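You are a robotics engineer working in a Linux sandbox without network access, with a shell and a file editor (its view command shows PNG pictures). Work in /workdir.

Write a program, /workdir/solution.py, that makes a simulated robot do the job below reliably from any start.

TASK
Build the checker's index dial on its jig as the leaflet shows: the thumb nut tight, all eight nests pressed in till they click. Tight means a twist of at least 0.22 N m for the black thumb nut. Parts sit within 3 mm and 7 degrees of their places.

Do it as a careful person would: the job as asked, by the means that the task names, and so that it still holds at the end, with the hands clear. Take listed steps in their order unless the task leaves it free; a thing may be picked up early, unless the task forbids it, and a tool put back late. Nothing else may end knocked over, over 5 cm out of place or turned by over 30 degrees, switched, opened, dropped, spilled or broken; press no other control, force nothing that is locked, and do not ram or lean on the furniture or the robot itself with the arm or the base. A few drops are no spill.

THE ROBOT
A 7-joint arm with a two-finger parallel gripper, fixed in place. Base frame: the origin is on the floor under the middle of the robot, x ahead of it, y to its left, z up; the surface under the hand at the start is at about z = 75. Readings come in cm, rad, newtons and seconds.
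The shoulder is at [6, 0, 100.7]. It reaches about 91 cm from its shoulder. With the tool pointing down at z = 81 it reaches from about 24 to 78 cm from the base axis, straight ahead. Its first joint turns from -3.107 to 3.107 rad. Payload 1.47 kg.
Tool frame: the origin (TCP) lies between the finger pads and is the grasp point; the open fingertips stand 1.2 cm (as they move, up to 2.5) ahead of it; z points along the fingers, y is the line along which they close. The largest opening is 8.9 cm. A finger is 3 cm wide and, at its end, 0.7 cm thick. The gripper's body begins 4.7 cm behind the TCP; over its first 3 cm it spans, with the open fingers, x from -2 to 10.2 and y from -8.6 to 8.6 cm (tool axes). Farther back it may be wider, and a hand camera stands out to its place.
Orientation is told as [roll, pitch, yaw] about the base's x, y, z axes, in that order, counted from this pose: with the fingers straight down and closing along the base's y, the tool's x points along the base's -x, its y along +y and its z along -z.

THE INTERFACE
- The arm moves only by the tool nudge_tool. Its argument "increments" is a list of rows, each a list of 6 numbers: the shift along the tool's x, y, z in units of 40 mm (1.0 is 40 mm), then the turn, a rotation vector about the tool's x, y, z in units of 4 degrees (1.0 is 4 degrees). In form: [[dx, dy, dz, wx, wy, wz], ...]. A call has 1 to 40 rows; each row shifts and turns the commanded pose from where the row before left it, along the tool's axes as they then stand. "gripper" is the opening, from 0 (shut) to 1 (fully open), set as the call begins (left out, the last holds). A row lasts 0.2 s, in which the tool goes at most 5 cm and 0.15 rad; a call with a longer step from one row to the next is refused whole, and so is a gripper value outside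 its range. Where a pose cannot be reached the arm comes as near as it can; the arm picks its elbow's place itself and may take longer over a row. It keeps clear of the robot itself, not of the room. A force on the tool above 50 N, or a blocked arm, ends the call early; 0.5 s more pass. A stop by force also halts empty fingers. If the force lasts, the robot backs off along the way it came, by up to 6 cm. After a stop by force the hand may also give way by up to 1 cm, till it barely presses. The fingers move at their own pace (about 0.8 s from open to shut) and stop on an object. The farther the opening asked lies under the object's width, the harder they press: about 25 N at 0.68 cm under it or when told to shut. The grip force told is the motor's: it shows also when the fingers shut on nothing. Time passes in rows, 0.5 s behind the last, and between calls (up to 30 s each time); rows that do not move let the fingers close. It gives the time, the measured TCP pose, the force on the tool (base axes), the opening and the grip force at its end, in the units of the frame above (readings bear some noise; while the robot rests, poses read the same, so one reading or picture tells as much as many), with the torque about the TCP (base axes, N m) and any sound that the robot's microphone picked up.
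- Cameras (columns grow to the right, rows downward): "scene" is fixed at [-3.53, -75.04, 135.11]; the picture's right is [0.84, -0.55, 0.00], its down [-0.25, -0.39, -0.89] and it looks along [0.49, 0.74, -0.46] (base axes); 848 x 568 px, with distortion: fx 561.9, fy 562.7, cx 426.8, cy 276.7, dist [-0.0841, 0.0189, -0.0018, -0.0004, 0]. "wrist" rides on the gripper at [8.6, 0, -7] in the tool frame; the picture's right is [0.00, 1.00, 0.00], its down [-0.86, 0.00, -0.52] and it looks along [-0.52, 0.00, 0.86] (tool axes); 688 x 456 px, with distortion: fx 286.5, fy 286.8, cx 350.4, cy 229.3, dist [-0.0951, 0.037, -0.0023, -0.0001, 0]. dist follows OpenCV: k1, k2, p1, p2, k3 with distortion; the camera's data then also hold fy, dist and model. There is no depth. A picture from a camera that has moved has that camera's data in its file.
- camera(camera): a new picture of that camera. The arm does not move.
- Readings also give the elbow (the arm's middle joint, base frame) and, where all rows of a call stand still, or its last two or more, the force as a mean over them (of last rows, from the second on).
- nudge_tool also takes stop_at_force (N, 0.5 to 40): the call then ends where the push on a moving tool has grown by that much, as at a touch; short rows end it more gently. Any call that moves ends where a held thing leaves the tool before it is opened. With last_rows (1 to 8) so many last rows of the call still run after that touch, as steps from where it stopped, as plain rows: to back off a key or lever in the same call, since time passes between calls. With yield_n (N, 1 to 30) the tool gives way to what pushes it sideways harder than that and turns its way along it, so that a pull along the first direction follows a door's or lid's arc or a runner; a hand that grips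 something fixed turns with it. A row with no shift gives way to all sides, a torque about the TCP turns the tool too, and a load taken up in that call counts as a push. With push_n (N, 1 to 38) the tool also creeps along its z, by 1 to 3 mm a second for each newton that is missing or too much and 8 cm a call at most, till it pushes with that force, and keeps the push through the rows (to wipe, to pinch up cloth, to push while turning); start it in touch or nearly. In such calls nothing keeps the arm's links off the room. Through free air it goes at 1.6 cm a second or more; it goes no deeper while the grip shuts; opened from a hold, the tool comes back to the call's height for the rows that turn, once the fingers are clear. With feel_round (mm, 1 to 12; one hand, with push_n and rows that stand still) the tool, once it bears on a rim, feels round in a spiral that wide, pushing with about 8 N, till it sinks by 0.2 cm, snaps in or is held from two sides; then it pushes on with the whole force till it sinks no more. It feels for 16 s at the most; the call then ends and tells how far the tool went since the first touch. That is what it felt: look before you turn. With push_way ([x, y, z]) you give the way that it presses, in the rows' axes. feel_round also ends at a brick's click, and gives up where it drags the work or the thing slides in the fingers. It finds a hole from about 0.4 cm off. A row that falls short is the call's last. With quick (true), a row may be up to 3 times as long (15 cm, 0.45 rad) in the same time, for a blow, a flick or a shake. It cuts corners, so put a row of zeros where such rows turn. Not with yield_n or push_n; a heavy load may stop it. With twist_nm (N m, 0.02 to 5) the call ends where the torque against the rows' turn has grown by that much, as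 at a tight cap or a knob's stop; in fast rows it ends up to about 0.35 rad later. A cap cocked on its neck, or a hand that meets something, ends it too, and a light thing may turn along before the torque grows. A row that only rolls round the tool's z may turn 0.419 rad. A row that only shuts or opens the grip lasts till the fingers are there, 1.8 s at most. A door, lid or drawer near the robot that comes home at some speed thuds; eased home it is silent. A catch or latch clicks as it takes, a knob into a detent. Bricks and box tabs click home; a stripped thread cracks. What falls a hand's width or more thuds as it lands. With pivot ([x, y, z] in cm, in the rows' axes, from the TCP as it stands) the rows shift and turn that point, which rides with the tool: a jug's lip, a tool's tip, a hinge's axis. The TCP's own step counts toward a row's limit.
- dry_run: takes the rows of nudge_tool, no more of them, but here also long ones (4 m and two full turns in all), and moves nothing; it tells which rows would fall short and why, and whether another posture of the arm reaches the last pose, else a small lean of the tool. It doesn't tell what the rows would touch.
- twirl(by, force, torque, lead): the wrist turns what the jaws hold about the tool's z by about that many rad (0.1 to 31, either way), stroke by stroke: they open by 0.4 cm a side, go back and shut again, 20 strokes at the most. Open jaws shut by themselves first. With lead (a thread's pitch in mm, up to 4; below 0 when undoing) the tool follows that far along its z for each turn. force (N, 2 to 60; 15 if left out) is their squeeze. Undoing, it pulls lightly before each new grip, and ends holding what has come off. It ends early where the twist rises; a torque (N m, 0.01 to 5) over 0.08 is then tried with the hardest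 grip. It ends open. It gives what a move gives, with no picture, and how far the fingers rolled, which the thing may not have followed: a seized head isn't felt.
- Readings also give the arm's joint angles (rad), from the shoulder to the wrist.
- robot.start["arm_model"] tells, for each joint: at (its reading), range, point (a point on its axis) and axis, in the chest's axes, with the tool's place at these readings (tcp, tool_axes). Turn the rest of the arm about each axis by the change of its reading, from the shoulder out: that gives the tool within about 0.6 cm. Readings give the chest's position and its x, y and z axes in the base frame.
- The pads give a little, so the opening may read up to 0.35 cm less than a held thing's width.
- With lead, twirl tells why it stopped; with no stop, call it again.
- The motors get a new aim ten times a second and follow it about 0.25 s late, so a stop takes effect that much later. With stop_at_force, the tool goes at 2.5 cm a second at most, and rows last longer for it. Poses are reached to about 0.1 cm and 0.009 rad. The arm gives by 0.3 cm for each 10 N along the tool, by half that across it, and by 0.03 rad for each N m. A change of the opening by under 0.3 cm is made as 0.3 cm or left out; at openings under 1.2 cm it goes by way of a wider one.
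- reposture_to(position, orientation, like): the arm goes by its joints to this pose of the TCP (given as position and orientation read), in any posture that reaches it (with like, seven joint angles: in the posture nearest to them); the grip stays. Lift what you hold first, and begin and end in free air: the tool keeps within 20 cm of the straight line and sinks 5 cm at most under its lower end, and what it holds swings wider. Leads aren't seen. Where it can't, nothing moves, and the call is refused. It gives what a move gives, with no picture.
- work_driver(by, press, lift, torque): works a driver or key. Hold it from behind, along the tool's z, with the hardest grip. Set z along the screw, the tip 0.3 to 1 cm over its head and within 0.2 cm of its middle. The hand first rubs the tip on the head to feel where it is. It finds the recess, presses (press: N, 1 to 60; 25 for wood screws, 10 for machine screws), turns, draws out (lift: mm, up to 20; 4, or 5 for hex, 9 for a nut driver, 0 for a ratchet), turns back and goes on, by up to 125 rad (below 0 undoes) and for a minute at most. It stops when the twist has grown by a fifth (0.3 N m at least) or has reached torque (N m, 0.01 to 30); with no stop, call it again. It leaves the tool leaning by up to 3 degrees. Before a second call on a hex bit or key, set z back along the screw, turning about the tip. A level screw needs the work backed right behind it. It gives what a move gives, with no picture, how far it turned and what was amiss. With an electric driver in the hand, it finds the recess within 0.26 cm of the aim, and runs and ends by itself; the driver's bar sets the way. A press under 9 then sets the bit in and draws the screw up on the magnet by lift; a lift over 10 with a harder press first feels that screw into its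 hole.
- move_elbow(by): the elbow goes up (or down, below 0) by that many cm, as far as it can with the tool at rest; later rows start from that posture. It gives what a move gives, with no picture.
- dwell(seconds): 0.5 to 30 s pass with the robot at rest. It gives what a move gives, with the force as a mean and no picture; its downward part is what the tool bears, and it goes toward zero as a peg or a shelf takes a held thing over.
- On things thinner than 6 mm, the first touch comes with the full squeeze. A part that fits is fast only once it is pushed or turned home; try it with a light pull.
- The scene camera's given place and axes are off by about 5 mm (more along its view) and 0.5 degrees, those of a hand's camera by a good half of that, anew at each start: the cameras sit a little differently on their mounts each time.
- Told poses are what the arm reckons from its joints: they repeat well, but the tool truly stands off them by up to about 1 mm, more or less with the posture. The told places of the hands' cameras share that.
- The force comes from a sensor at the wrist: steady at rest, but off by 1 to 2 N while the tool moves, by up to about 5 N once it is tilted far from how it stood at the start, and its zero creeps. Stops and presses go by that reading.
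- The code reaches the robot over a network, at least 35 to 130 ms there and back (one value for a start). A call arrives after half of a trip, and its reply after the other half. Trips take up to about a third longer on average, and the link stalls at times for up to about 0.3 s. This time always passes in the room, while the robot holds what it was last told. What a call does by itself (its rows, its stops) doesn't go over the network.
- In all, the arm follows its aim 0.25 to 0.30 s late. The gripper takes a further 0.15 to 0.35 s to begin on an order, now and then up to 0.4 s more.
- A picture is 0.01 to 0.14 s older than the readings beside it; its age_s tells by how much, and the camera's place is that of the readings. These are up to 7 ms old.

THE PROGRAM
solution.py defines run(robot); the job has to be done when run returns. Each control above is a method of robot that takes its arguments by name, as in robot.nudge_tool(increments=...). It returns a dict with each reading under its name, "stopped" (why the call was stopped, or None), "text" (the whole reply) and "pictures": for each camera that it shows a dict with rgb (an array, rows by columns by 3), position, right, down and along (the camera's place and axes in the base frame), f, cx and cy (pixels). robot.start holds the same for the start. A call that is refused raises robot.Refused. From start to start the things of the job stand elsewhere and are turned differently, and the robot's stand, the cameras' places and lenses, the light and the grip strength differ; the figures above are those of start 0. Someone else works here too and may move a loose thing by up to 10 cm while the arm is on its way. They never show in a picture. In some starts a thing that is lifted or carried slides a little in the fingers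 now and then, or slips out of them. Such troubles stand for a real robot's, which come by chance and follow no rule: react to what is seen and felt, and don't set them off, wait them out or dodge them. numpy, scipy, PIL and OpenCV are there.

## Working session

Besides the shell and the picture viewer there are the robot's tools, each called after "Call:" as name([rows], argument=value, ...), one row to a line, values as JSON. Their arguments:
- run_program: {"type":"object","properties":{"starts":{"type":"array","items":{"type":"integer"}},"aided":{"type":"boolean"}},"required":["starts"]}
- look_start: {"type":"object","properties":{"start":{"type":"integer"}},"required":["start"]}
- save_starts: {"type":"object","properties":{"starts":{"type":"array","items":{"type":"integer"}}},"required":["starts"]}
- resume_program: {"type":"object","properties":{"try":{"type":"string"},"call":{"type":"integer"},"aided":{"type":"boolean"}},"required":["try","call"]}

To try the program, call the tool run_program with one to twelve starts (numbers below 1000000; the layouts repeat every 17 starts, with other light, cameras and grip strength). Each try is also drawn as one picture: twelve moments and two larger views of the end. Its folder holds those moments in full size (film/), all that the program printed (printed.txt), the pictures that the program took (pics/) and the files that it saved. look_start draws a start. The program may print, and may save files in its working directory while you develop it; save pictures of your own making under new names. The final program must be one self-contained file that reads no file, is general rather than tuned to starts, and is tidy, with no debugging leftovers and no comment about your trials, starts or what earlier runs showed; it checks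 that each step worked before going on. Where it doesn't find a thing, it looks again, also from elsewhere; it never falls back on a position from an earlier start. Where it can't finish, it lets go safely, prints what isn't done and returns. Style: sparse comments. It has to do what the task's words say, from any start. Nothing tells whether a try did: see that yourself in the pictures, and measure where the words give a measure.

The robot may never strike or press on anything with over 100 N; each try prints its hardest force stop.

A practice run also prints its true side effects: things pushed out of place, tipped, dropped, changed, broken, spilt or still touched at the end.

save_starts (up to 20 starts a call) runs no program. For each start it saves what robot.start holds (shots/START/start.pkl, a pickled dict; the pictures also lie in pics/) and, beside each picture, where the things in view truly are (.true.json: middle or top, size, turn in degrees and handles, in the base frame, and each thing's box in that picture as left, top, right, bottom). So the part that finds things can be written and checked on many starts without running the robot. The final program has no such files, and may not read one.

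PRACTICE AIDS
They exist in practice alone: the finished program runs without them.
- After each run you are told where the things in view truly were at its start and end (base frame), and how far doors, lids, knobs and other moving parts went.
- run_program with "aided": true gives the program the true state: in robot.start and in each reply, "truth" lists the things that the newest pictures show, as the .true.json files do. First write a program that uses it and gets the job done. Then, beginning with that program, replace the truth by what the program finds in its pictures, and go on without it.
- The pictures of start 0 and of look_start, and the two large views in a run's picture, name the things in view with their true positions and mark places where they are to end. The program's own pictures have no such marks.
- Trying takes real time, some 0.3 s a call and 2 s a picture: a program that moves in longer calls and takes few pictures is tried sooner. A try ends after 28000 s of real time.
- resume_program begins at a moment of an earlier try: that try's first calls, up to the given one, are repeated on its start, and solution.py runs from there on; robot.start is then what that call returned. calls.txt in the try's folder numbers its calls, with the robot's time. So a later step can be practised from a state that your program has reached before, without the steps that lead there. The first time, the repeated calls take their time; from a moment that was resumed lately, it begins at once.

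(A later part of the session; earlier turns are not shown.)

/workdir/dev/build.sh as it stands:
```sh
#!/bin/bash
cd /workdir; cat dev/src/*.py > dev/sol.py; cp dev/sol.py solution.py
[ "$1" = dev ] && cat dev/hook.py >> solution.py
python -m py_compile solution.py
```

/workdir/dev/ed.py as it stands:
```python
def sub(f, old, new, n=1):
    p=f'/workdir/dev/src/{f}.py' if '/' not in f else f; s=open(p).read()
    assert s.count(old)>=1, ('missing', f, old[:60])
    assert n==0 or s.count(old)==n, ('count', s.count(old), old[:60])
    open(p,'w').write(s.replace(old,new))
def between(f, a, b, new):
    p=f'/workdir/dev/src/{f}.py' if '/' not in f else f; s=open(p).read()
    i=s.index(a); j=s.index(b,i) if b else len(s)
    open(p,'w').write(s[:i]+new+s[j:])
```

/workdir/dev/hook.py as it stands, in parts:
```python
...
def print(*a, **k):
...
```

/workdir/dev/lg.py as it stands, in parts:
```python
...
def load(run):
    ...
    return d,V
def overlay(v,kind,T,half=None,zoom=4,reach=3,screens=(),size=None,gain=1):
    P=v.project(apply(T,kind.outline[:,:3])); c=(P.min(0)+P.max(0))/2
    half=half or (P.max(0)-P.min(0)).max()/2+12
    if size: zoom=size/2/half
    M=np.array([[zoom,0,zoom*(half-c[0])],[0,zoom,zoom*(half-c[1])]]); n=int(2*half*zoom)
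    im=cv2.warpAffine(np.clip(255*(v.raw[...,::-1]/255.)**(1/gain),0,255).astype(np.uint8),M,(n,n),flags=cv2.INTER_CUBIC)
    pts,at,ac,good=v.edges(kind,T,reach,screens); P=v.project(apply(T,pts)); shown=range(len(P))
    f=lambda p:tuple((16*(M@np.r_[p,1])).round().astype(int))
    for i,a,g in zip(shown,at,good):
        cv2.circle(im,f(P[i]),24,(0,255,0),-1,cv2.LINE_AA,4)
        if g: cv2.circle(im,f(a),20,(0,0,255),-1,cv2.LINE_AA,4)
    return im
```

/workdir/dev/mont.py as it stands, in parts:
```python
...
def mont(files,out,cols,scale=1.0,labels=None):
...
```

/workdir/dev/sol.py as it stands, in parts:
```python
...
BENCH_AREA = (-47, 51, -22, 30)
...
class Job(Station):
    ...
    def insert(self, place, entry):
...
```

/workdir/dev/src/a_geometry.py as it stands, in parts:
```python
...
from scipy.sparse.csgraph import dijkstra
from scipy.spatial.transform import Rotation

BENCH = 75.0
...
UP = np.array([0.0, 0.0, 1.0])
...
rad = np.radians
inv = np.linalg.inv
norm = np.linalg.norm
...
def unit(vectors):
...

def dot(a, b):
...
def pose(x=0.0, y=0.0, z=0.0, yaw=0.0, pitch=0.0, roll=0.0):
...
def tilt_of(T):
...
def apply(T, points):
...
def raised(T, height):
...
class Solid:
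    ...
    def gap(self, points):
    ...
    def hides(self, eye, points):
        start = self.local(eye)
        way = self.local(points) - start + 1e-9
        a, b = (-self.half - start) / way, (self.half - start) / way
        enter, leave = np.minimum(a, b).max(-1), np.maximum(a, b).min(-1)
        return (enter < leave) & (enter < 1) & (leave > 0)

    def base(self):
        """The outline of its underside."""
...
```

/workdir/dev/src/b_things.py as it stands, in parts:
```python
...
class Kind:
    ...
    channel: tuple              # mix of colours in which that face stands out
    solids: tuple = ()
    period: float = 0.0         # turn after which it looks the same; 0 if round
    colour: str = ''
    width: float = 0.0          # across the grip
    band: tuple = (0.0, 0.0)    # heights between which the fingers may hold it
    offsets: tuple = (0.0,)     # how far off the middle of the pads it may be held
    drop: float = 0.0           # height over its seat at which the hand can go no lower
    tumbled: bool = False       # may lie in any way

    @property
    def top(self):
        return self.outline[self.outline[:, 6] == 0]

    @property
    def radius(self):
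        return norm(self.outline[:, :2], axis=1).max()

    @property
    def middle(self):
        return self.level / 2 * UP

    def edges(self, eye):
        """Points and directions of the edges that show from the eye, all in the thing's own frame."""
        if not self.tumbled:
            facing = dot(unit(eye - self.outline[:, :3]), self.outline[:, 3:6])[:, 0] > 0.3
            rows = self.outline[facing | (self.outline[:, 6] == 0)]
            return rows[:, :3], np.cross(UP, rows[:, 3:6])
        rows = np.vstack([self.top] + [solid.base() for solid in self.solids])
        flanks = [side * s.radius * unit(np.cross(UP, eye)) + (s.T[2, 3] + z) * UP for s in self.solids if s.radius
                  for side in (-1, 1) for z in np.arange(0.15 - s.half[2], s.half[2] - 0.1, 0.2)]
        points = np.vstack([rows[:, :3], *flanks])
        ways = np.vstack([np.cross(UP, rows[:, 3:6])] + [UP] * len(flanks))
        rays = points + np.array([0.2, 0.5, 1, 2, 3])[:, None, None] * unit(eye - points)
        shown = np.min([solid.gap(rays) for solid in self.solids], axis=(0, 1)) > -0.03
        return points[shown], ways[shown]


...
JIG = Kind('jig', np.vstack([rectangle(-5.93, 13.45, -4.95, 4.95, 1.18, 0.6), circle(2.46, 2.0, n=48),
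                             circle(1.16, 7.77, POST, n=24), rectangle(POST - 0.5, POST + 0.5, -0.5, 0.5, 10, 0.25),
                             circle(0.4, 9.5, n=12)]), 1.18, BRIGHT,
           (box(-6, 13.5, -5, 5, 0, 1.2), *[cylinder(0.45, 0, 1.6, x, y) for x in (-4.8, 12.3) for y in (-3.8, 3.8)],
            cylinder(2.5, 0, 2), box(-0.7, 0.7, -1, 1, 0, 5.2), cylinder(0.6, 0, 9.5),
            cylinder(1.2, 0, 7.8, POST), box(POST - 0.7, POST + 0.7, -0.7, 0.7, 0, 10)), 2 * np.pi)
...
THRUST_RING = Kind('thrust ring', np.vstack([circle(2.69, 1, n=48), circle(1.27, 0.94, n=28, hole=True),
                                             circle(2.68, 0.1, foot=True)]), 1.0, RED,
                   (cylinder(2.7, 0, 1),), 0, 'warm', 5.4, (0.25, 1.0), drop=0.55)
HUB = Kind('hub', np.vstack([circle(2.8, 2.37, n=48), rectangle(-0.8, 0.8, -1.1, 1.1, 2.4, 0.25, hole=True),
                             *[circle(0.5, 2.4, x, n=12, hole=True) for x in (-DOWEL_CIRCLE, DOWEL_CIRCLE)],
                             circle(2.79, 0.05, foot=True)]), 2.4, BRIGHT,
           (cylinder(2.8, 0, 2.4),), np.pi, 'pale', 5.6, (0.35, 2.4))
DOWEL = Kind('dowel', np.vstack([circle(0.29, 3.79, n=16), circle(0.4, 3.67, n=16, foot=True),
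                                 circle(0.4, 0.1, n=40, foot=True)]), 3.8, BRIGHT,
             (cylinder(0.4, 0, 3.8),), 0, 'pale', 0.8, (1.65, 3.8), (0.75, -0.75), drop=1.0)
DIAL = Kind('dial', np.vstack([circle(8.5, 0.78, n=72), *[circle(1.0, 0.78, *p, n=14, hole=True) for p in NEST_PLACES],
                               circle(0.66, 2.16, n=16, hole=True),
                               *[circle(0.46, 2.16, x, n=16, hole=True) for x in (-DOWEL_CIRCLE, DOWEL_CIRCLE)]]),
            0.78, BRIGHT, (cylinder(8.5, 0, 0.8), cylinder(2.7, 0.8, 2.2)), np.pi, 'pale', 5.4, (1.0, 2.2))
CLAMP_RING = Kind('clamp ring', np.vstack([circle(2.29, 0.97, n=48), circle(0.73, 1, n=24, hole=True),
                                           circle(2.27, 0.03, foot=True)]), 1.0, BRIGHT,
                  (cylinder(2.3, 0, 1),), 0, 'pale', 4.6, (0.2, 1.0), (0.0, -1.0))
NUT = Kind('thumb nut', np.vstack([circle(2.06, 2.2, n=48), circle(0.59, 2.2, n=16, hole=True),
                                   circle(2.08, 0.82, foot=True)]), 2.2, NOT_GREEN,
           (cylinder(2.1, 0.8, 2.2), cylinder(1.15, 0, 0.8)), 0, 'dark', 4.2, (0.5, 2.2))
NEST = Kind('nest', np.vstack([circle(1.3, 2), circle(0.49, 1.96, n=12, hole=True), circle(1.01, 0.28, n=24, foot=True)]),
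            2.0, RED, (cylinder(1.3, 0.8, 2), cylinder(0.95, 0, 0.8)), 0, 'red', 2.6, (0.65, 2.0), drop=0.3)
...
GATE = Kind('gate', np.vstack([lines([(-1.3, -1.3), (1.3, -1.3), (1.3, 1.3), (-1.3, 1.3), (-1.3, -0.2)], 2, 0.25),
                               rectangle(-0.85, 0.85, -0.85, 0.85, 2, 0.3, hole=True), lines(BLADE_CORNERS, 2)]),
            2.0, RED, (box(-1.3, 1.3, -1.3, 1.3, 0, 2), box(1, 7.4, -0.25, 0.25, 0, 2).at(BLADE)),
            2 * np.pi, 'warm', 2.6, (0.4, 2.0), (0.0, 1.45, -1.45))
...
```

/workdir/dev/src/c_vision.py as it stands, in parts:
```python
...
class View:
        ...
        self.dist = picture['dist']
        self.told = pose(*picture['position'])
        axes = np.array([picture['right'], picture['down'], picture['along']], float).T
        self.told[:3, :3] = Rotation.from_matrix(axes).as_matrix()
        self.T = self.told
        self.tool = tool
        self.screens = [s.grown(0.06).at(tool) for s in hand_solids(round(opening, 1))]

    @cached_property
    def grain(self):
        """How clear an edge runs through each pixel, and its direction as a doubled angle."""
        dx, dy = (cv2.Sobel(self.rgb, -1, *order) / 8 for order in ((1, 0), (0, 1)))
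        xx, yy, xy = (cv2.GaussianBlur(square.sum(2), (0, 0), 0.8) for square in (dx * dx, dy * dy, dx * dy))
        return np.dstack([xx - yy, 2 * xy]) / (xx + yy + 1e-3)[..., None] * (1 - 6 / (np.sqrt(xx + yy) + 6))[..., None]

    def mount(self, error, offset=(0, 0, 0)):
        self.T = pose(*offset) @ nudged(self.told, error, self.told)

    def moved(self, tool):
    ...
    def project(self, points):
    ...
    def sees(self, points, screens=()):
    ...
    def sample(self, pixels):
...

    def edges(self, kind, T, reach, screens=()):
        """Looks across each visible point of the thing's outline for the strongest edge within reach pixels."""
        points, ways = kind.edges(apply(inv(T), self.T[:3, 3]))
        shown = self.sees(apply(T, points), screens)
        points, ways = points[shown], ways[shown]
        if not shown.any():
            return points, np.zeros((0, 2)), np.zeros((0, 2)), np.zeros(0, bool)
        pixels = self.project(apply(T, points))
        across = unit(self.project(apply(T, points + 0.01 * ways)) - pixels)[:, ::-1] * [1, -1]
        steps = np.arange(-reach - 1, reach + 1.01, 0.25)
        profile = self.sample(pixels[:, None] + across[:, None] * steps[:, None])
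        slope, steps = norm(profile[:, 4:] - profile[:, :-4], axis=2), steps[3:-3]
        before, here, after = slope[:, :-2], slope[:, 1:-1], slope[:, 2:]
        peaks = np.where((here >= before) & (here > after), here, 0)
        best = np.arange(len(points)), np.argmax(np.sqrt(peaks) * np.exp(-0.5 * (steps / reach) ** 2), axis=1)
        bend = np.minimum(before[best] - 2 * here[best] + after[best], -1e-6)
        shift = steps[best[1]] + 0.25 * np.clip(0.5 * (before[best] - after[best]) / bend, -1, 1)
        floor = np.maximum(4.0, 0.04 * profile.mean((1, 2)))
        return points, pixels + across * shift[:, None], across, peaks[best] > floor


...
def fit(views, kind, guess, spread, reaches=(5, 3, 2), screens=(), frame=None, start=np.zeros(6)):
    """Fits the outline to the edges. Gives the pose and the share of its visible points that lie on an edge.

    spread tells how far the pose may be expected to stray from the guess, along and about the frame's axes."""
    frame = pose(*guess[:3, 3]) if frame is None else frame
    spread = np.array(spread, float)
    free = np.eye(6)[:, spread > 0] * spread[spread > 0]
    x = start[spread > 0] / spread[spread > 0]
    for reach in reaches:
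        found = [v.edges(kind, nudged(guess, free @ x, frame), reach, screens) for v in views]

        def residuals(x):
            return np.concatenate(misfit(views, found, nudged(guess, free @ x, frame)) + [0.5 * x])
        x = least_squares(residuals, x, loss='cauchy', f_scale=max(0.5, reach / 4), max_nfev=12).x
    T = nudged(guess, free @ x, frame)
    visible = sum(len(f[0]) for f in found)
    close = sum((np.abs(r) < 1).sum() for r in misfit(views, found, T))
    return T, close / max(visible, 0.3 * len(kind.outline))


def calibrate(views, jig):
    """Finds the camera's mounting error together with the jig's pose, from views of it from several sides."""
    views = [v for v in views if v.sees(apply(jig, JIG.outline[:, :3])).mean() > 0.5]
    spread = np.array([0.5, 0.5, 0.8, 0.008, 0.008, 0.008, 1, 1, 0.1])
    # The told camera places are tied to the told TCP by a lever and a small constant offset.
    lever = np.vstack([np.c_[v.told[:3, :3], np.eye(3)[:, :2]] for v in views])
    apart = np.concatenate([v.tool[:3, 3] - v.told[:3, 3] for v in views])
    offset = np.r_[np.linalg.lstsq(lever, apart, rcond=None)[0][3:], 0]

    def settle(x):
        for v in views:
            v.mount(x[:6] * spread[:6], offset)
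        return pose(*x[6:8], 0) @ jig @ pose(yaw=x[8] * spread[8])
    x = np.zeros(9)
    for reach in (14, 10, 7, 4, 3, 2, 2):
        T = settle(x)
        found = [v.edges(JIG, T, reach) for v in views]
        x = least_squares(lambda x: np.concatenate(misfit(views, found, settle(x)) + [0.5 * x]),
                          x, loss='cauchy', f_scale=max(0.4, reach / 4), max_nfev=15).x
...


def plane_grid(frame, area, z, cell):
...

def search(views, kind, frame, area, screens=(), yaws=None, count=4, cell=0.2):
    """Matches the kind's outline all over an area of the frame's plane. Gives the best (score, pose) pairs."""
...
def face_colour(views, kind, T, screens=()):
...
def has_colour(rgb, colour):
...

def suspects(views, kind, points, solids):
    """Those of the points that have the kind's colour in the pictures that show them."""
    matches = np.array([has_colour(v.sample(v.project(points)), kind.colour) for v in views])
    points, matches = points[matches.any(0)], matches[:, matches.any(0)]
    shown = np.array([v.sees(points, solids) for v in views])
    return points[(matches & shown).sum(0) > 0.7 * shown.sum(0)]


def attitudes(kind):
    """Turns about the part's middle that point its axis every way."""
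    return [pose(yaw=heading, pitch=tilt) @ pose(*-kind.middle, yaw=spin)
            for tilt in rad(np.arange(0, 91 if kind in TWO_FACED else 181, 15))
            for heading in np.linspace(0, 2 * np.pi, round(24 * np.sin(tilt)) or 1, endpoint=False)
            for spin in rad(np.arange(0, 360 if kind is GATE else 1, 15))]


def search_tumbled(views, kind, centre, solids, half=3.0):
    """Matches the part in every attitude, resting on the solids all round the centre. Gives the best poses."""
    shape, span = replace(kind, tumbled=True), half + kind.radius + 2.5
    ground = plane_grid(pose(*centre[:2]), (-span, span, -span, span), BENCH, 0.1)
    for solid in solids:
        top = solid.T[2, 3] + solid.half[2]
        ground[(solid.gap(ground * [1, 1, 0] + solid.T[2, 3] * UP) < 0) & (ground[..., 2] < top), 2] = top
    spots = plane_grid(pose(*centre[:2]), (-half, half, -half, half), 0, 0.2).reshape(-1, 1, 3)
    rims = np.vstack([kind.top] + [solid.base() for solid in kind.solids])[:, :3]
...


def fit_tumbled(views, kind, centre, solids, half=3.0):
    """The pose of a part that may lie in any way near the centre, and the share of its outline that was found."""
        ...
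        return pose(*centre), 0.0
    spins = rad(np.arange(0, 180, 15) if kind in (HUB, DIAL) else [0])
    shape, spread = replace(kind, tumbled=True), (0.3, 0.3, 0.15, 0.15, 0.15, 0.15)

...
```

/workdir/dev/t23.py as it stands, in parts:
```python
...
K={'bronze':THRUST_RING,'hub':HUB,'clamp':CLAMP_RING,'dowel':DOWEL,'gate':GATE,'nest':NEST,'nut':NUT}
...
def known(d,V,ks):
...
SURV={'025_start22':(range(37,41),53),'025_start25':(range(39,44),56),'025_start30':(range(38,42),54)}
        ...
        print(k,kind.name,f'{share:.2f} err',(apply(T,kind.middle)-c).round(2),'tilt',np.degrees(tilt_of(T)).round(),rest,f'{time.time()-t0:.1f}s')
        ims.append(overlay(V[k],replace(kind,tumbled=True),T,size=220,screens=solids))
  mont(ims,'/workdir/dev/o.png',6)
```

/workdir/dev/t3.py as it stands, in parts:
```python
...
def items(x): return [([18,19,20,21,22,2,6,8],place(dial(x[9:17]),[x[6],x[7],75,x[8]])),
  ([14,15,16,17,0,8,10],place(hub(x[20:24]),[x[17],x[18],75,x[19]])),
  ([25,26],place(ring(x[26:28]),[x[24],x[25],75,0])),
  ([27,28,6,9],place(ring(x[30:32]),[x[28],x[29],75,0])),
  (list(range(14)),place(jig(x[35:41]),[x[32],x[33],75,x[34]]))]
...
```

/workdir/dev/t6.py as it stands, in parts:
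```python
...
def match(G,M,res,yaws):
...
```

View /workdir/dev/o.png

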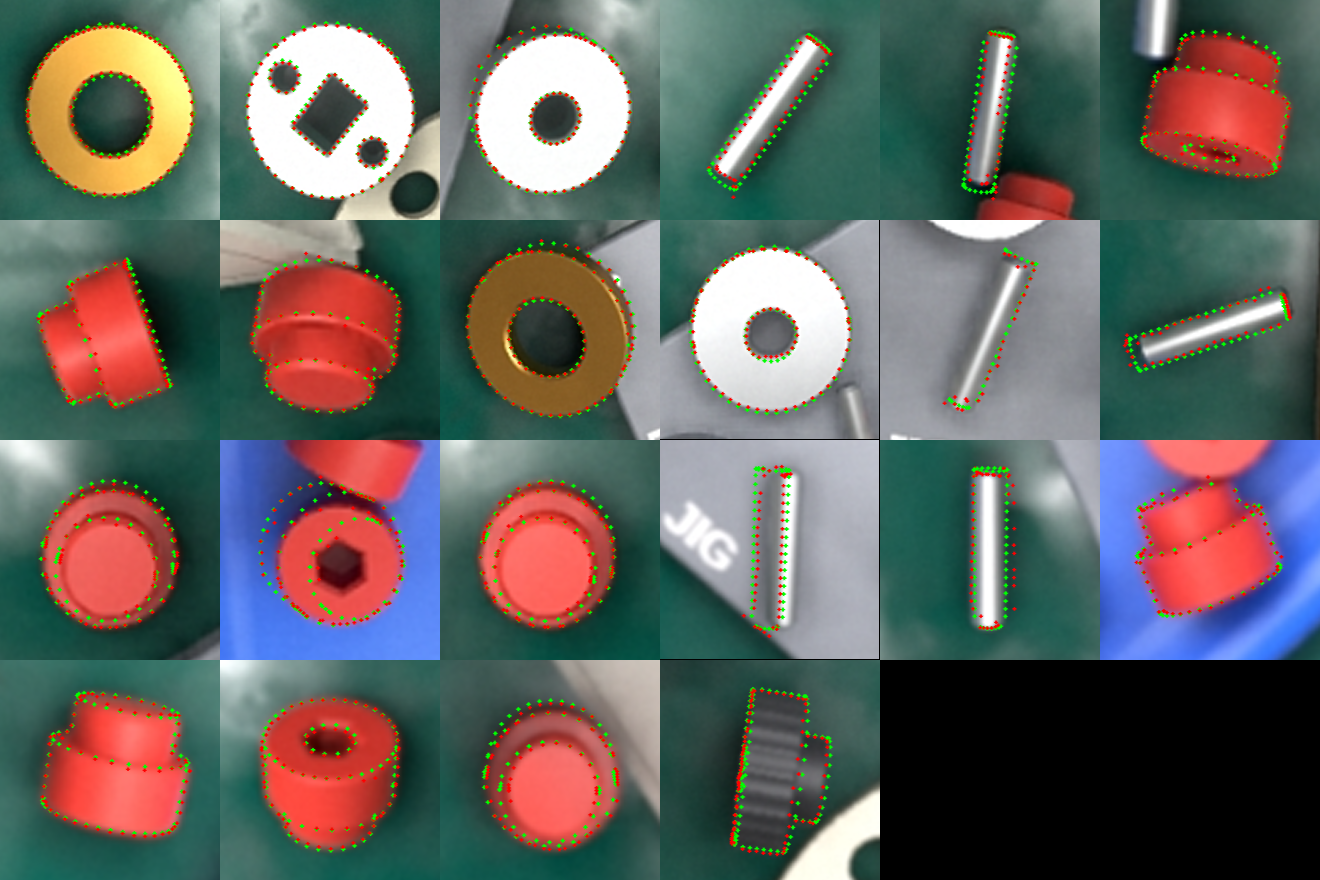

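```bash
cd /workdir && cat > /tmp/e1.py <<'E'
import sys; sys.path.insert(0,'/workdir/dev')
from ed import *
sub('c_vision','''    ground = plane_grid(pose(*centre[:2]), (-span, span, -span, span), BENCH, 0.1)
    for solid in solids:
        top = solid.T[2, 3] + solid.half[2]
        ground[(solid.gap(ground * [1, 1, 0] + solid.T[2, 3] * UP) < 0) & (ground[..., 2] < top), 2] = top
''','''    ground = grounded(plane_grid(pose(*centre[:2]), (-span, span, -span, span), 0, 0.1), solids)
''')
sub('c_vision','def search(views','''def grounded(points, solids):
    """The points moved up or down to the top of whatever is there."""
    flat, height = points * [1, 1, 0], np.full(points.shape[:-1], BENCH)
    for solid in solids:
        over = solid.gap(flat + solid.T[2, 3] * UP) < 0
        height[over] = np.maximum(height[over], solid.T[2, 3] + solid.half[2])
    return flat + height[..., None] * UP


def search(views''')
between('c_vision','def suspects','def attitudes','''def suspects(views, kind, points, solids):
    """Middles of the patches among the points that have the kind's colour in the pictures that show them."""
    matches = np.array([has_colour(v.sample(v.project(points)), kind.colour) for v in views])
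    points, matches = points[matches.any(0)], matches[:, matches.any(0)]
    shown = np.array([v.sees(points, solids) for v in views])
    points = points[(matches & shown).sum(0) > 0.7 * shown.sum(0)]
    reach, middles = max(kind.radius, 2.5), []
    while len(points):
        counts = KDTree(points).query_ball_point(points, reach, return_length=True)
        if counts.max() < 4:
            break
        middles.append(points[norm(points - points[np.argmax(counts)], axis=1) < reach].mean(0))
        points = points[norm(points - middles[-1], axis=1) > reach + 0.7]
    return middles


''')
sub('a_geometry','from scipy.spatial.transform','from scipy.spatial import KDTree\nfrom scipy.spatial.transform')
E
python /tmp/e1.py && dev/build.sh dev && cat > dev/t24.py <<'E'
from t23 import *
run=sys.argv[1]
d,V=load(run); st=known(d,V,SURV[run][0]); ks=list(SURV[run][0])+list(range(SURV[run][0][-1]+4,SURV[run][0][-1]+10,2))
views=[V[k] for k in ks]
TT={t['name']+str(np.round(t['centre'])):t for k in range(SURV[run][0][0],len(V)) for t in d['truth'][k] or []}
solids=[s for t in st.fixed+st.loose for s in t.solids()]
for name in sys.argv[2:]:
    kind=K[name]; t0=time.time()
    pts=grounded(plane_grid(st.jig,BENCH_AREA,0,0.4),solids)+(0.5 if kind is DOWEL else 0.8)*UP
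    mids=suspects(views,kind,pts,solids)
    print(name,len(mids),f'{time.time()-t0:.1f}s',[ (t['centre'],t['tilt']) for t in TT.values() if name in t['name'] and 'block' not in t['name'] and 'tray' not in t['name']])
    res=[]
    for m in mids:
        T,share=fit_tumbled(views,kind,m,solids); c=apply(T,kind.middle)
        t=min(TT.values(),key=lambda t:norm(t['centre']-c))
        res.append((share,apply(inv(st.jig),c).round(1),np.degrees(tilt_of(T)).round(),sum(v.sees(m[None],solids)[0] for v in views),t['name'],norm(t['centre']-c).round(1)))
    for r in sorted(res,key=lambda r:-r[0])[:6]: print('   %.2f'%r[0],*r[1:])
    print(f'   {time.time()-t0:.1f}s')
E
python dev/t24.py 025_start22 bronze hub clamp dowel nut > /tmp/a.txt & python dev/t24.py 025_start25 bronze clamp dowel nest; wait; cat /tmp/a.txt
```

```text
bronze 12 0.2s [([21.5, 40.2, 76.4], 19)]
   0.98 [47.7  5.8  5.9] 58.0 1 steel dowel 23.3
   0.90 [-4.2 -6.2  1.4] 19.0 6 bronze thrust ring 0.0
   0.59 [ 30.3 -14.9   4.1] 56.0 3 red nest 3.7
   0.57 [-3.4 15.6  3.3] 51.0 5 red nest 6.8
   0.52 [26.   6.   1.2] 15.0 2 steel dowel 4.5
   0.50 [29.1  5.8  4.4] 75.0 2 steel dowel 6.9
   30.7s
clamp 114 1.1s [([35.1, 40.5, 76.7], 0)]
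   0.99 [47.1  1.5  6.7] 60.0 1 red nest 20.2
   0.95 [27.5 19.9  3.7] 92.0 1 steel dowel 18.6
   0.95 [47.   5.8  7. ] 60.0 1 steel dowel 22.9
   0.95 [27.5 19.8  4.1] 90.0 1 steel dowel 18.7
   0.94 [49.5 -6.5  2. ] 49.0 1 red nest 17.0
   0.94 [48.  23.6  3.8] 51.0 1 steel dowel 31.6
   242.7s
dowel 121 1.0s [([32.4, 36.9, 76.6], 90), ([48.0, 24.8, 75.4], 90)]
   0.97 [25.5  1.8  0.1] 101.0 2 steel dowel 0.4
   0.97 [36.2 13.9 15.8] 60.0 1 steel dowel 22.4
   0.95 [27.6 19.6 18. ] 65.0 1 steel dowel 25.3
   0.94 [25.3 19.6 16.7] 98.0 1 steel dowel 24.2
   0.91 [24.8 27.8  0.4] 90.0 1 steel dowel 26.2
   0.90 [25.4 19.6 15.8] 99.0 1 steel dowel 23.7
   216.1s
nest 9 0.3s [([36.0, 16.0, 76.3], 0), ([39.9, 12.5, 76.3], 0), ([43.8, 8.9, 76.3], 0), ([41.5, 31.5, 76.0], 180), ([39.7, 20.0, 76.3], 0), ([43.6, 17.0, 76.3], 0), ([42.1, 11.1, 76.6], 90), ([34.8, 49.2, 76.0], 180)]
   0.90 [-1.1  9.6  1. ] 178.0 6 red nest 0.1
   0.88 [ 31.  -12.5   1.4] 86.0 3 red nest 0.3
   0.81 [16.   1.8  1. ] 178.0 5 red nest 0.1
   0.79 [ 31.  -12.3   1.5] 88.0 4 red nest 0.2
   0.64 [-4.2 -5.9  0.9] 22.0 6 bronze thrust ring 0.6
   0.63 [-4.2 -5.9  0.9] 22.0 7 bronze thrust ring 0.6
   42.7s
Still running in the background as job /tmp/bash_jobs.1000/271c10e6c740 (pid 5356).
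```

```bash
cd /workdir && kill -- -$(cat /tmp/bash_jobs.1000/271c10e6c740/pid); cat > dev/t25.py <<'E'
from t23 import *
ims=[]
for run in SURV:
    d,V=load(run); st=known(d,V,SURV[run][0]); ks=list(SURV[run][0])+list(range(SURV[run][0][-1]+4,SURV[run][0][-1]+10,2))
    views=[V[k] for k in ks]; solids=[s for t in st.fixed+st.loose for s in t.solids()]
    pts=grounded(plane_grid(st.jig,BENCH_AREA,0,0.4),solids)+0.5*UP
    m=np.array([has_colour(v.sample(v.project(pts)),'pale') for v in views]); sh=np.array([v.sees(pts,solids) for v in views])
    col=sum(v.sample(v.project(pts))*s[...,None] for v,s in zip(views,sh))/np.maximum(sh.sum(0),1)[...,None]
    a=col[...,::-1].astype(np.uint8); b=a//3
    b[((m&sh).sum(0)>0.7*sh.sum(0))]=(0,120,255); b[((m&sh).sum(0)>0.7*sh.sum(0))&(sh.sum(0)>1)]=255
    ims+=[a[::-1],b[::-1]]
mont(ims,'/workdir/dev/o.png',2,2.6)
E
python dev/t25.py
```

```text
(no output)
```

View /workdir/dev/o.png

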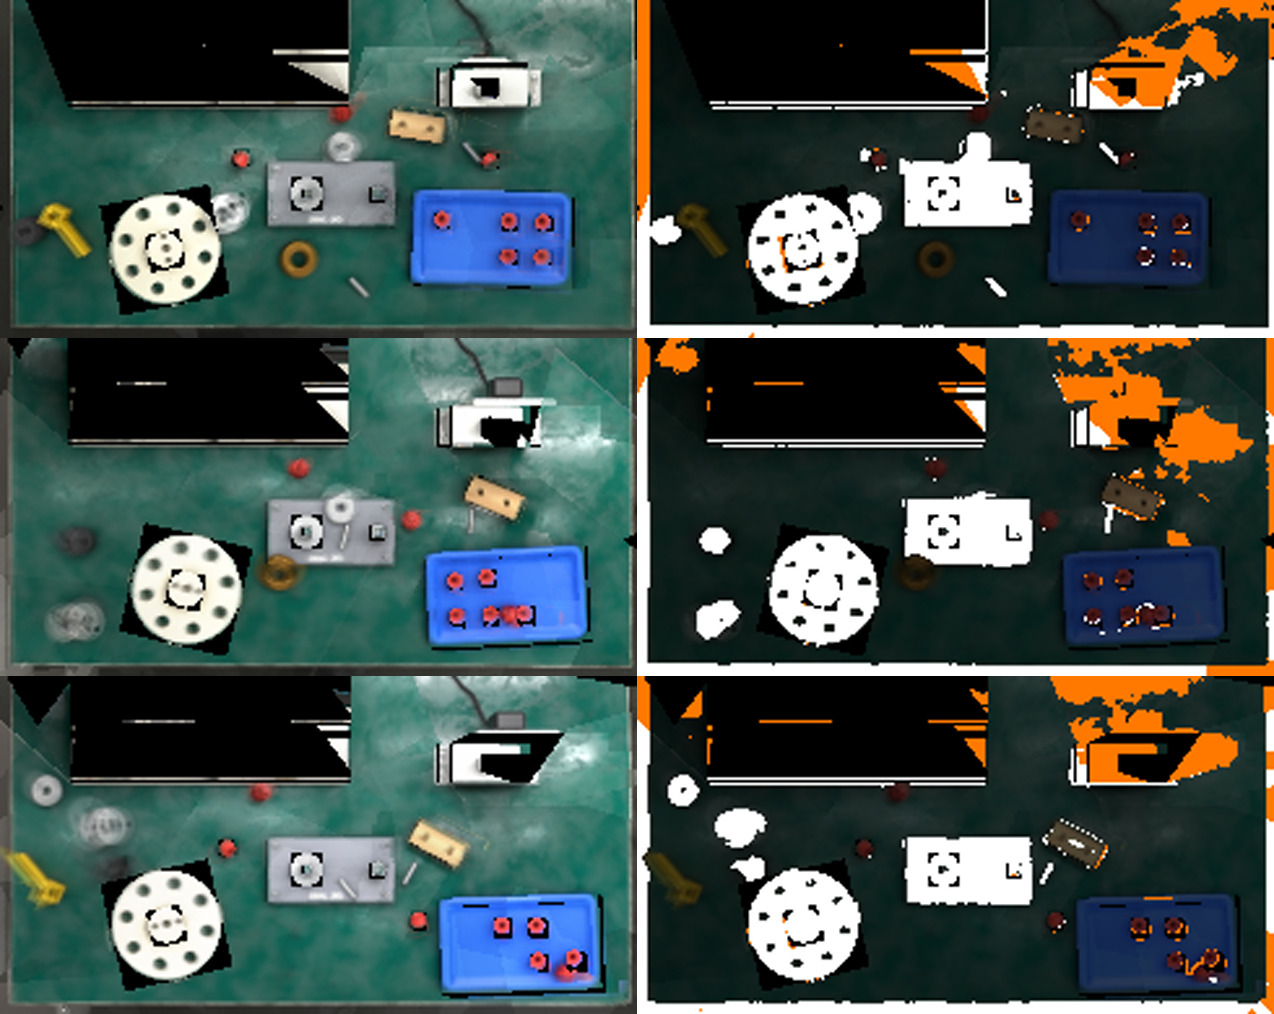

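```bash
cd /workdir && cat > /tmp/e1.py <<'E'
import sys; sys.path.insert(0,'/workdir/dev')
from ed import *
sub('a_geometry','''        return (enter < leave) & (enter < 1) & (leave > 0)
''','''        enter, leave = np.maximum(enter, 0), np.minimum(leave, 1)
        if self.radius < self.half[:2].max():
            return enter < leave
        nearest = np.clip(-(way[..., :2] @ start[:2]) / (way[..., :2] ** 2).sum(-1), enter, leave)
        return (enter < leave) & (norm(start[:2] + nearest[..., None] * way[..., :2], axis=-1) < self.radius)
''')
sub('c_vision',"points = points[(matches & shown).sum(0) > 0.7 * shown.sum(0)]","points = points[(matches & shown).sum(0) > np.maximum(0.7 * shown.sum(0), 1)]")
between('c_vision','def search_tumbled','ZZZ' and None,'''def search_tumbled(views, kind, centre, solids):
    """Matches the part in every attitude, resting on the solids all round the centre. Gives the best poses."""
    half = 3.0
    span = half + kind.radius + 2.5
    ground = grounded(plane_grid(pose(*centre[:2]), (-span, span, -span, span), 0, 0.1), solids)
    spots = plane_grid(pose(*centre[:2]), (-half, half, -half, half), 0, 0.2).reshape(-1, 1, 3)
    hits = []
    for turn in attitudes(kind):
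        rims = apply(turn, kind.rims)
        column, row, _ = np.moveaxis(np.rint((spots + rims - ground[0, 0]) / 0.1).astype(int), -1, 0)
        spots[:, 0, 2] = (ground[row, column, 2] - rims[:, 2]).max(1)
        matches = [v.match(kind, pose(*centre) @ turn, spots - centre) for v in views]
        scores = sum(found - 0.2 * length for found, length in matches)
        hits.append((scores.max(), pose(*spots[np.argmax(scores), 0]) @ turn))
    return [T for _, T in sorted(hits, key=lambda hit: -hit[0])[:6]]


def fit_tumbled(views, kind, centre, solids):
    """The pose of a part that may lie in any way near the centre, and how well the pictures bear it out."""
    views = sorted((v for v in views if v.sees(centre[None], solids)[0]), key=lambda v: norm(v.T[:3, 3] - centre))[:4]
    if len(views) < 2:
        return pose(*centre), 0.0

    def refine(T):
        T, _ = fit(views, kind, T, (0.3, 0.3, 0.15, 0.15, 0.15, 0.15), (4, 3, 2), solids, pose(*apply(T, kind.middle)))
        rims = apply(T, kind.rims)
        sunk = (grounded(rims, solids) - rims)[:, 2].max()
        if abs(sunk) < 0.45 and kind.width < 1:
            T = raised(T, sunk)
        found, length = np.sum([np.hstack(v.match(kind, T, np.zeros((1, 1, 3)), solids)) for v in views], axis=0)
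        return T, found / (length + 30)
    spins = rad(np.arange(0, 180, 15) if kind.name in (HUB.name, DIAL.name) else [0])
    T, _ = max(map(refine, search_tumbled(views, kind, centre, solids)), key=lambda f: f[1])
    return max((refine(T @ pose(yaw=spin)) for spin in spins), key=lambda f: f[1])


''')
sub('c_vision','''    def edges(self, kind, T, reach''','''    def match(self, kind, T, shifts, screens=()):
        """How much of the thing's outline runs along edges at each shift of its pose, and how long that outline is."""
        points, ways = kind.edges(apply(inv(T), self.T[:3, 3]))
        points, ahead = apply(T, points), apply(T, points + 0.01 * ways)
        along = (self.project(ahead) - self.project(points)) @ [1, 1j]
        weights = abs(along) / abs(along).max() * self.sees(points, screens)
        grain = cv2.remap(self.grain, self.project(points + shifts).astype(np.float32), None, cv2.INTER_LINEAR)
        return -(grain @ [1, -1j] * (along / abs(along)) ** 2).real @ weights, weights.sum()

    def edges(self, kind, T, reach''')
sub('b_things','''    @property
    def radius(self):''','''    @property
    def rims(self):
        return np.vstack([self.top] + [solid.base() for solid in self.solids])[:, :3]

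    @property
    def radius(self):''')
E
python /tmp/e1.py && grep -n "^def \|^class " dev/src/c_vision.py
```

```text
3:class View:
84:def misfit(views, found, T):
89:def fit(views, kind, guess, spread, reaches=(5, 3, 2), screens=(), frame=None, start=np.zeros(6)):
109:def calibrate(views, jig):
133:def plane_grid(frame, area, z, cell):
138:def grounded(points, solids):
147:def search(views, kind, frame, area, screens=(), yaws=None, count=4, cell=0.2):
179:def face_colour(views, kind, T, screens=()):
186:def dial_by_its_dowel_holes(views, T):
194:def pose_in_hand(view, kind, believed):
212:def has_colour(rgb, colour):
219:def suspects(views, kind, points, solids):
235:def attitudes(kind):
243:def search_tumbled(views, kind, centre, solids):
260:def fit_tumbled(views, kind, centre, solids):
```

```bash
cd /workdir && cat > /tmp/e1.py <<'E'
import sys; sys.path.insert(0,'/workdir/dev')
from ed import *
sub('b_things','''    tumbled: bool = False       # may lie in any way
''','')
between('b_things','    def edges(self, eye):','        rows = np.vstack([self.top] + [solid.base() for solid in self.solids])\n        flanks','''    def edges(self, eye):
        """Points and directions of the clear edges that show from an eye above, all in the thing's own frame."""
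        facing = dot(unit(eye - self.outline[:, :3]), self.outline[:, 3:6])[:, 0] > 0.3
        rows = self.outline[facing | (self.outline[:, 6] == 0)]
        return rows[:, :3], np.cross(UP, rows[:, 3:6])

    def all_edges(self, eye):
        """The same for an eye on any side, with the flanks."""
''')
sub('b_things','''        rows = np.vstack([self.top] + [solid.base() for solid in self.solids])
        flanks''','''        flanks''')
sub('b_things','''        points = np.vstack([rows[:, :3], *flanks])
        ways = np.vstack([np.cross(UP, rows[:, 3:6])]''','''        points = np.vstack([self.rims[:, :3], *flanks])
        ways = np.vstack([np.cross(UP, self.rims[:, 3:6])]''')
sub('b_things','''    @property
    def rims(self):
        return np.vstack([self.top] + [solid.base() for solid in self.solids])[:, :3]''','''    @cached_property
    def rims(self):
        return np.vstack([self.top] + [solid.base() for solid in self.solids])''')
sub('c_vision','''        points, ways = kind.edges(apply(inv(T), self.T[:3, 3]))
        points, ahead''','''        points, ways = kind.all_edges(apply(inv(T), self.T[:3, 3]))
        points, ahead''')
sub('c_vision','def edges(self, kind, T, reach, screens=()):','def trace(self, edges, T, reach, screens=()):')
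sub('c_vision','''        points, ways = kind.edges(apply(inv(T), self.T[:3, 3]))
        shown''','''        points, ways = edges(apply(inv(T), self.T[:3, 3]))
        shown''')
sub('c_vision','v.edges(kind, nudged','v.trace(edges or kind.edges, nudged')
sub('c_vision','frame=None, start=np.zeros(6)):','frame=None, start=np.zeros(6), edges=None):')
sub('c_vision','v.edges(JIG, T','v.trace(JIG.edges, T')
sub('c_vision','apply(turn, kind.rims)','apply(turn, kind.rims[:, :3])')
sub('c_vision','apply(T, kind.rims)','apply(T, kind.rims[:, :3])')
sub('c_vision','''        T, _ = fit(views, kind, T, (0.3, 0.3, 0.15, 0.15, 0.15, 0.15), (4, 3, 2), solids, pose(*apply(T, kind.middle)))
''','''        T, _ = fit(views, kind, T, (0.3, 0.3, 0.15, 0.15, 0.15, 0.15), (4, 3, 2), solids, pose(*apply(T, kind.middle)),
                   edges=kind.all_edges)
''')
sub('c_vision','and kind.width < 1:','and kind is DOWEL:')
sub('c_vision','kind.name in (HUB.name, DIAL.name)','kind in (HUB, DIAL)')
sub('/workdir/dev/lg.py',"v.edges(kind,T,reach,screens)","v.trace(kind.all_edges if tum else kind.edges,T,reach,screens)")
sub('/workdir/dev/lg.py',"gain=1):","gain=1,tum=False):")
sub('/workdir/dev/t23.py',"replace(kind,tumbled=True),T,size=220","kind,T,tum=True,size=220")
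sub('/workdir/dev/t24.py',"pts=grounded(plane_grid(st.jig,BENCH_AREA,0,0.4),solids)+(0.5 if kind is DOWEL else 0.8)*UP","pts=grounded(plane_grid(st.jig,(-45,49,-20,28),0,0.4),solids)+0.5*UP; pts=pts[pts[:,2]<86][None]")
sub('/workdir/dev/t24.py',"[None]\n","\n    pts=np.resize(pts,(len(pts)//200+1,200,3))\n")
sub('/workdir/dev/t24.py',"[:6]","[:4]")
E
python /tmp/e1.py && dev/build.sh dev; export OMP_NUM_THREADS=1 OPENBLAS_NUM_THREADS=1; (python dev/t24.py 025_start22 bronze hub clamp dowel nut > /tmp/a.txt 2>&1 & python dev/t24.py 025_start25 bronze clamp dowel nest;  python dev/t24.py 025_start30 dowel nut; wait; cat /tmp/a.txt) | cut -c1-150
```

```text
Traceback (most recent call last):
  File "/workdir/dev/t24.py", line 9, in <module>
    pts=grounded(plane_grid(st.jig,(-45,49,-20,28),0,0.4),solids)+0.5*UP; pts=pts[pts[:,2]<86]
                                                                              ~~~^^^^^^^^^^^^^
IndexError: boolean index did not match indexed array along axis 1; size of axis is 235 but size of corresponding boolean axis is 3Traceback (most recent call last):
  File "/workdir/dev/t24.py", line 9, in <module>
    pts=grounded(plane_grid(st.jig,(-45,49,-20,28),0,0.4),solids)+0.5*UP; pts=pts[pts[:,2]<86]
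                                                                              ~~~^^^^^^^^^^^^^
IndexError: boolean index did not match indexed array along axis 1; size of axis is 235 but size of corresponding boolean axis is 3
Traceback (most recent call last):
  File "/workdir/dev/t24.py", line 9, in <module>
    pts=grounded(plane_grid(st.jig,(-45,49,-20,28),0,0.4),solids)+0.5*UP; pts=pts[pts[:,2]<86]
                                                                              ~~~^^^^^^^^^^^^^
IndexError: boolean index did not match indexed array along axis 1; size of axis is 235 but size of corresponding boolean axis is 3
```

```bash
cd /workdir && cat > /tmp/e1.py <<'E'
import sys; sys.path.insert(0,'/workdir/dev')
from ed import *
sub('/workdir/dev/t24.py',"; pts=pts[pts[:,2]<86]\n    pts=np.resize(pts,(len(pts)//200+1,200,3))\n","\n")
sub('c_vision',"    points, matches = points[matches.any(0)], matches[:, matches.any(0)]\n","    likely = matches.any(0) & (points[..., 2] < BENCH + 11)\n    points, matches = points[likely], matches[:, likely]\n")
E
python /tmp/e1.py && dev/build.sh dev; export OMP_NUM_THREADS=1 OPENBLAS_NUM_THREADS=1; (python dev/t24.py 025_start22 bronze hub clamp dowel nut > /tmp/a.txt 2>&1 & python dev/t24.py 025_start25 bronze clamp dowel nest;  python dev/t24.py 025_start30 dowel nut; wait; cat /tmp/a.txt) | cut -c1-150
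```

```text
Still running in the background as job /tmp/bash_jobs.1000/05e53f7b5075 (pid 5460).
```

```bash
cat /tmp/bash_jobs.1000/05e53f7b5075/stdout
```

```text
bronze 11 0.2s [([21.5, 40.2, 76.4], 19)]
   0.68 [-4.2 -6.2  1.4] 19.0 6 bronze thrust ring 0.0
   0.39 [ 28.2 -15.    4. ] 55.0 3 red nest 3.5
   0.38 [ 24.  -15.6   3.5] 55.0 5 red nest 3.5
   0.34 [16.1  1.7  0.9] 7.0 5 red nest 0.1
   31.4s
clamp 50 0.7s [([35.1, 40.5, 76.7], 0)]
   0.76 [5.1 3.6 1.8] 0.0 6 steel clamp ring 0.1
   0.75 [5.1 3.6 1.8] 0.0 7 steel clamp ring 0.1
   0.75 [5.1 3.6 1.7] 1.0 6 steel clamp ring 0.1
   0.47 [ 29.8 -15.5   3.3] 56.0 3 red nest 3.6
   149.3s
dowel 50 0.7s [([32.4, 36.9, 76.6], 90), ([48.0, 24.8, 75.4], 90)]
   0.44 [ 5.8 -0.8  1.6] 90.0 4 steel dowel 0.0
   0.41 [ 5.8 -0.9  1.7] 86.0 6 steel dowel 0.2
   0.41 [25.4  1.6  0.8] 76.0 2 steel dowel 0.4
   0.38 [-35.6  14.3   2.2] 28.0 3 black thumb nut 15.7
   124.6s
nest 8 0.1s [([36.0, 16.0, 76.3], 0), ([39.9, 12.5, 76.3], 0), ([43.8, 8.9, 76.3], 0), ([41.5, 31.5, 76.0], 180), ([39.7, 20.0, 76.3], 0), ([43.6, 17.
   0.67 [16.   1.8  1. ] 178.0 5 red nest 0.1
   0.63 [-1.1  9.6  1.1] 177.0 6 red nest 0.1
   0.62 [22.9 -7.6  2. ] 163.0 3 red nest 0.7
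   0.60 [27.8 -6.9  2.1] 159.0 3 red nest 0.8
   38.9s
dowel 56 0.6s [([38.3, 35.0, 76.6], 90), ([46.8, 29.9, 75.4], 90)]
   0.52 [15.9 -0.5  0.4] 89.0 4 steel dowel 0.1
   0.51 [15.9 -0.5  0.5] 88.0 3 steel dowel 0.2
   0.43 [ 6.  -3.2  1.5] 92.0 3 steel dowel 0.5
   0.41 [ 6.1 -3.2  1.6] 92.0 4 steel dowel 0.4
   140.9s
nut 56 0.7s [([16.1, 61.5, 77.1], 90)]
   0.50 [-39.7  11.8   1. ] 22.0 3 steel clamp ring 0.7
   0.41 [-28.1   0.    2.2] 90.0 5 black thumb nut 0.2
   0.39 [-28.1   0.    2.2] 90.0 4 black thumb nut 0.2
   0.38 [-30.2   7.5   1.2] 17.0 5 dial hub 0.9
   308.4s
bronze 15 0.2s [([34.8, 0.4, 75.5], 180)]
   0.73 [ -1.3 -10.    0.5] 1.0 6 bronze thrust ring 0.1
   0.73 [ -1.3 -10.    0.5] 1.0 6 bronze thrust ring 0.1
   0.40 [-35.2  -6.9   1.8] 67.0 2 yellow reject gate 2.0
   0.35 [36.4 -4.4  2. ] 7.0 4 red nest 0.7
   50.8s
hub 48 0.7s [([42.2, 11.6, 76.6], 171)]
   0.77 [-12.5  -2.6   1.7] 9.0 4 dial hub 0.1
   0.77 [-12.5  -2.6   1.7] 9.0 4 dial hub 0.1
   0.45 [-25.6 -19.5  -0.3] 49.0 2 index dial 11.5
   0.44 [-17.8 -13.1   3.3] 63.0 2 index dial 6.5
   215.3s
clamp 55 0.7s [([51.9, -6.3, 76.1], 16)]
   0.76 [5.4 7.1 1.2] 16.0 5 steel clamp ring 0.1
   0.46 [-18.  -14.3   3. ] 63.0 2 index dial 7.2
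   0.46 [-18.  -14.3   3. ] 63.0 2 index dial 7.2
   0.44 [-20.9  16.    1.9] 62.0 3 red nest 15.0
   149.5s
dowel 55 0.7s [([30.4, -8.9, 75.4], 90), ([51.2, -26.2, 75.4], 90)]
   0.52 [25.4  6.3  0.3] 92.0 5 steel dowel 0.2
   0.51 [  7.9 -14.4   0.4] 89.0 7 steel dowel 0.0
   0.40 [-20.4  14.9   3.1] 80.0 3 red nest 14.0
   0.39 [-20.4  14.9   3.1] 80.0 3 red nest 14.0
   119.5s
nut 55 0.7s [([39.3, 41.2, 76.1], 0)]
   0.58 [5.4 7.  1. ] 15.0 5 steel clamp ring 0.2
   0.46 [-3.3 16.4  3.7] 133.0 4 red nest 9.8
   0.46 [-20.8  16.5   2.2] 30.0 3 red nest 15.4
   0.40 [-42.4  -5.5   0.7] 1.0 2 black thumb nut 0.4
   260.9s
```

```bash
cd /workdir && cat > dev/t26.py <<'E'
from t23 import *
import collections
C=collections.defaultdict(list); seen=set()
KK={k.name:k for k in (THRUST_RING,HUB,DIAL,CLAMP_RING,NUT,NEST,GATE)}
for f in sorted(glob.glob('/workdir/runs/01[5-9]*/log.pkl')+glob.glob('/workdir/runs/02[4-5]*/log.pkl')):
    run=f.split('/')[-2]; s=run.split('start')[1]
    if s in seen: continue
    d,V=load(run); seen.add(s); done=set()
    for who,ks,name,g,T,share in d['fits']:
        if who=='identify' and share>0.6 and name in KK and name not in done:
            done.add(name); C[name].append(face_colour([V[k] for k in ks],KK[name],T))
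    pts=plane_grid(d['jig'],(-40,45,-18,8),0,1.0)
    C['mat'].append(np.median(np.vstack([v.sample(v.project(pts))[v.sees(pts)] for v in V[:9]]),0))
mat=np.array(C['mat'])
for n,c in C.items():
    c=np.array(c); q=lambda x:np.percentile(x,[0,50,100]).round(2)
    print(n,len(c),'r/g',q(c[:,0]/c[:,1]),'r/b',q(c[:,0]/c[:,2]),'g',q(c[:,1]).round())
E
python dev/t26.py
```

```text
dial 16 r/g [0.98 1.   1.06] r/b [1.01 1.07 1.26] g [220. 241. 255.]
hub 16 r/g [0.95 1.   1.05] r/b [0.93 1.02 1.17] g [130. 177. 254.]
thrust ring 16 r/g [1.03 1.33 1.45] r/b [1.41 2.79 3.5 ] g [ 84. 124. 230.]
gate 16 r/g [0.97 1.02 1.07] r/b [1.46 1.63 2.08] g [186. 227. 252.]
nest 16 r/g [1.94 2.5  2.89] r/b [1.82 2.5  2.88] g [ 76.  93. 126.]
clamp ring 16 r/g [0.93 0.99 1.04] r/b [0.93 1.02 1.17] g [114. 143. 189.]
thumb nut 16 r/g [0.91 0.96 1.02] r/b [0.85 0.96 1.13] g [54. 69. 82.]
mat 17 r/g [0.57 0.62 0.68] r/b [0.58 0.65 0.75] g [ 90. 109. 124.]
```

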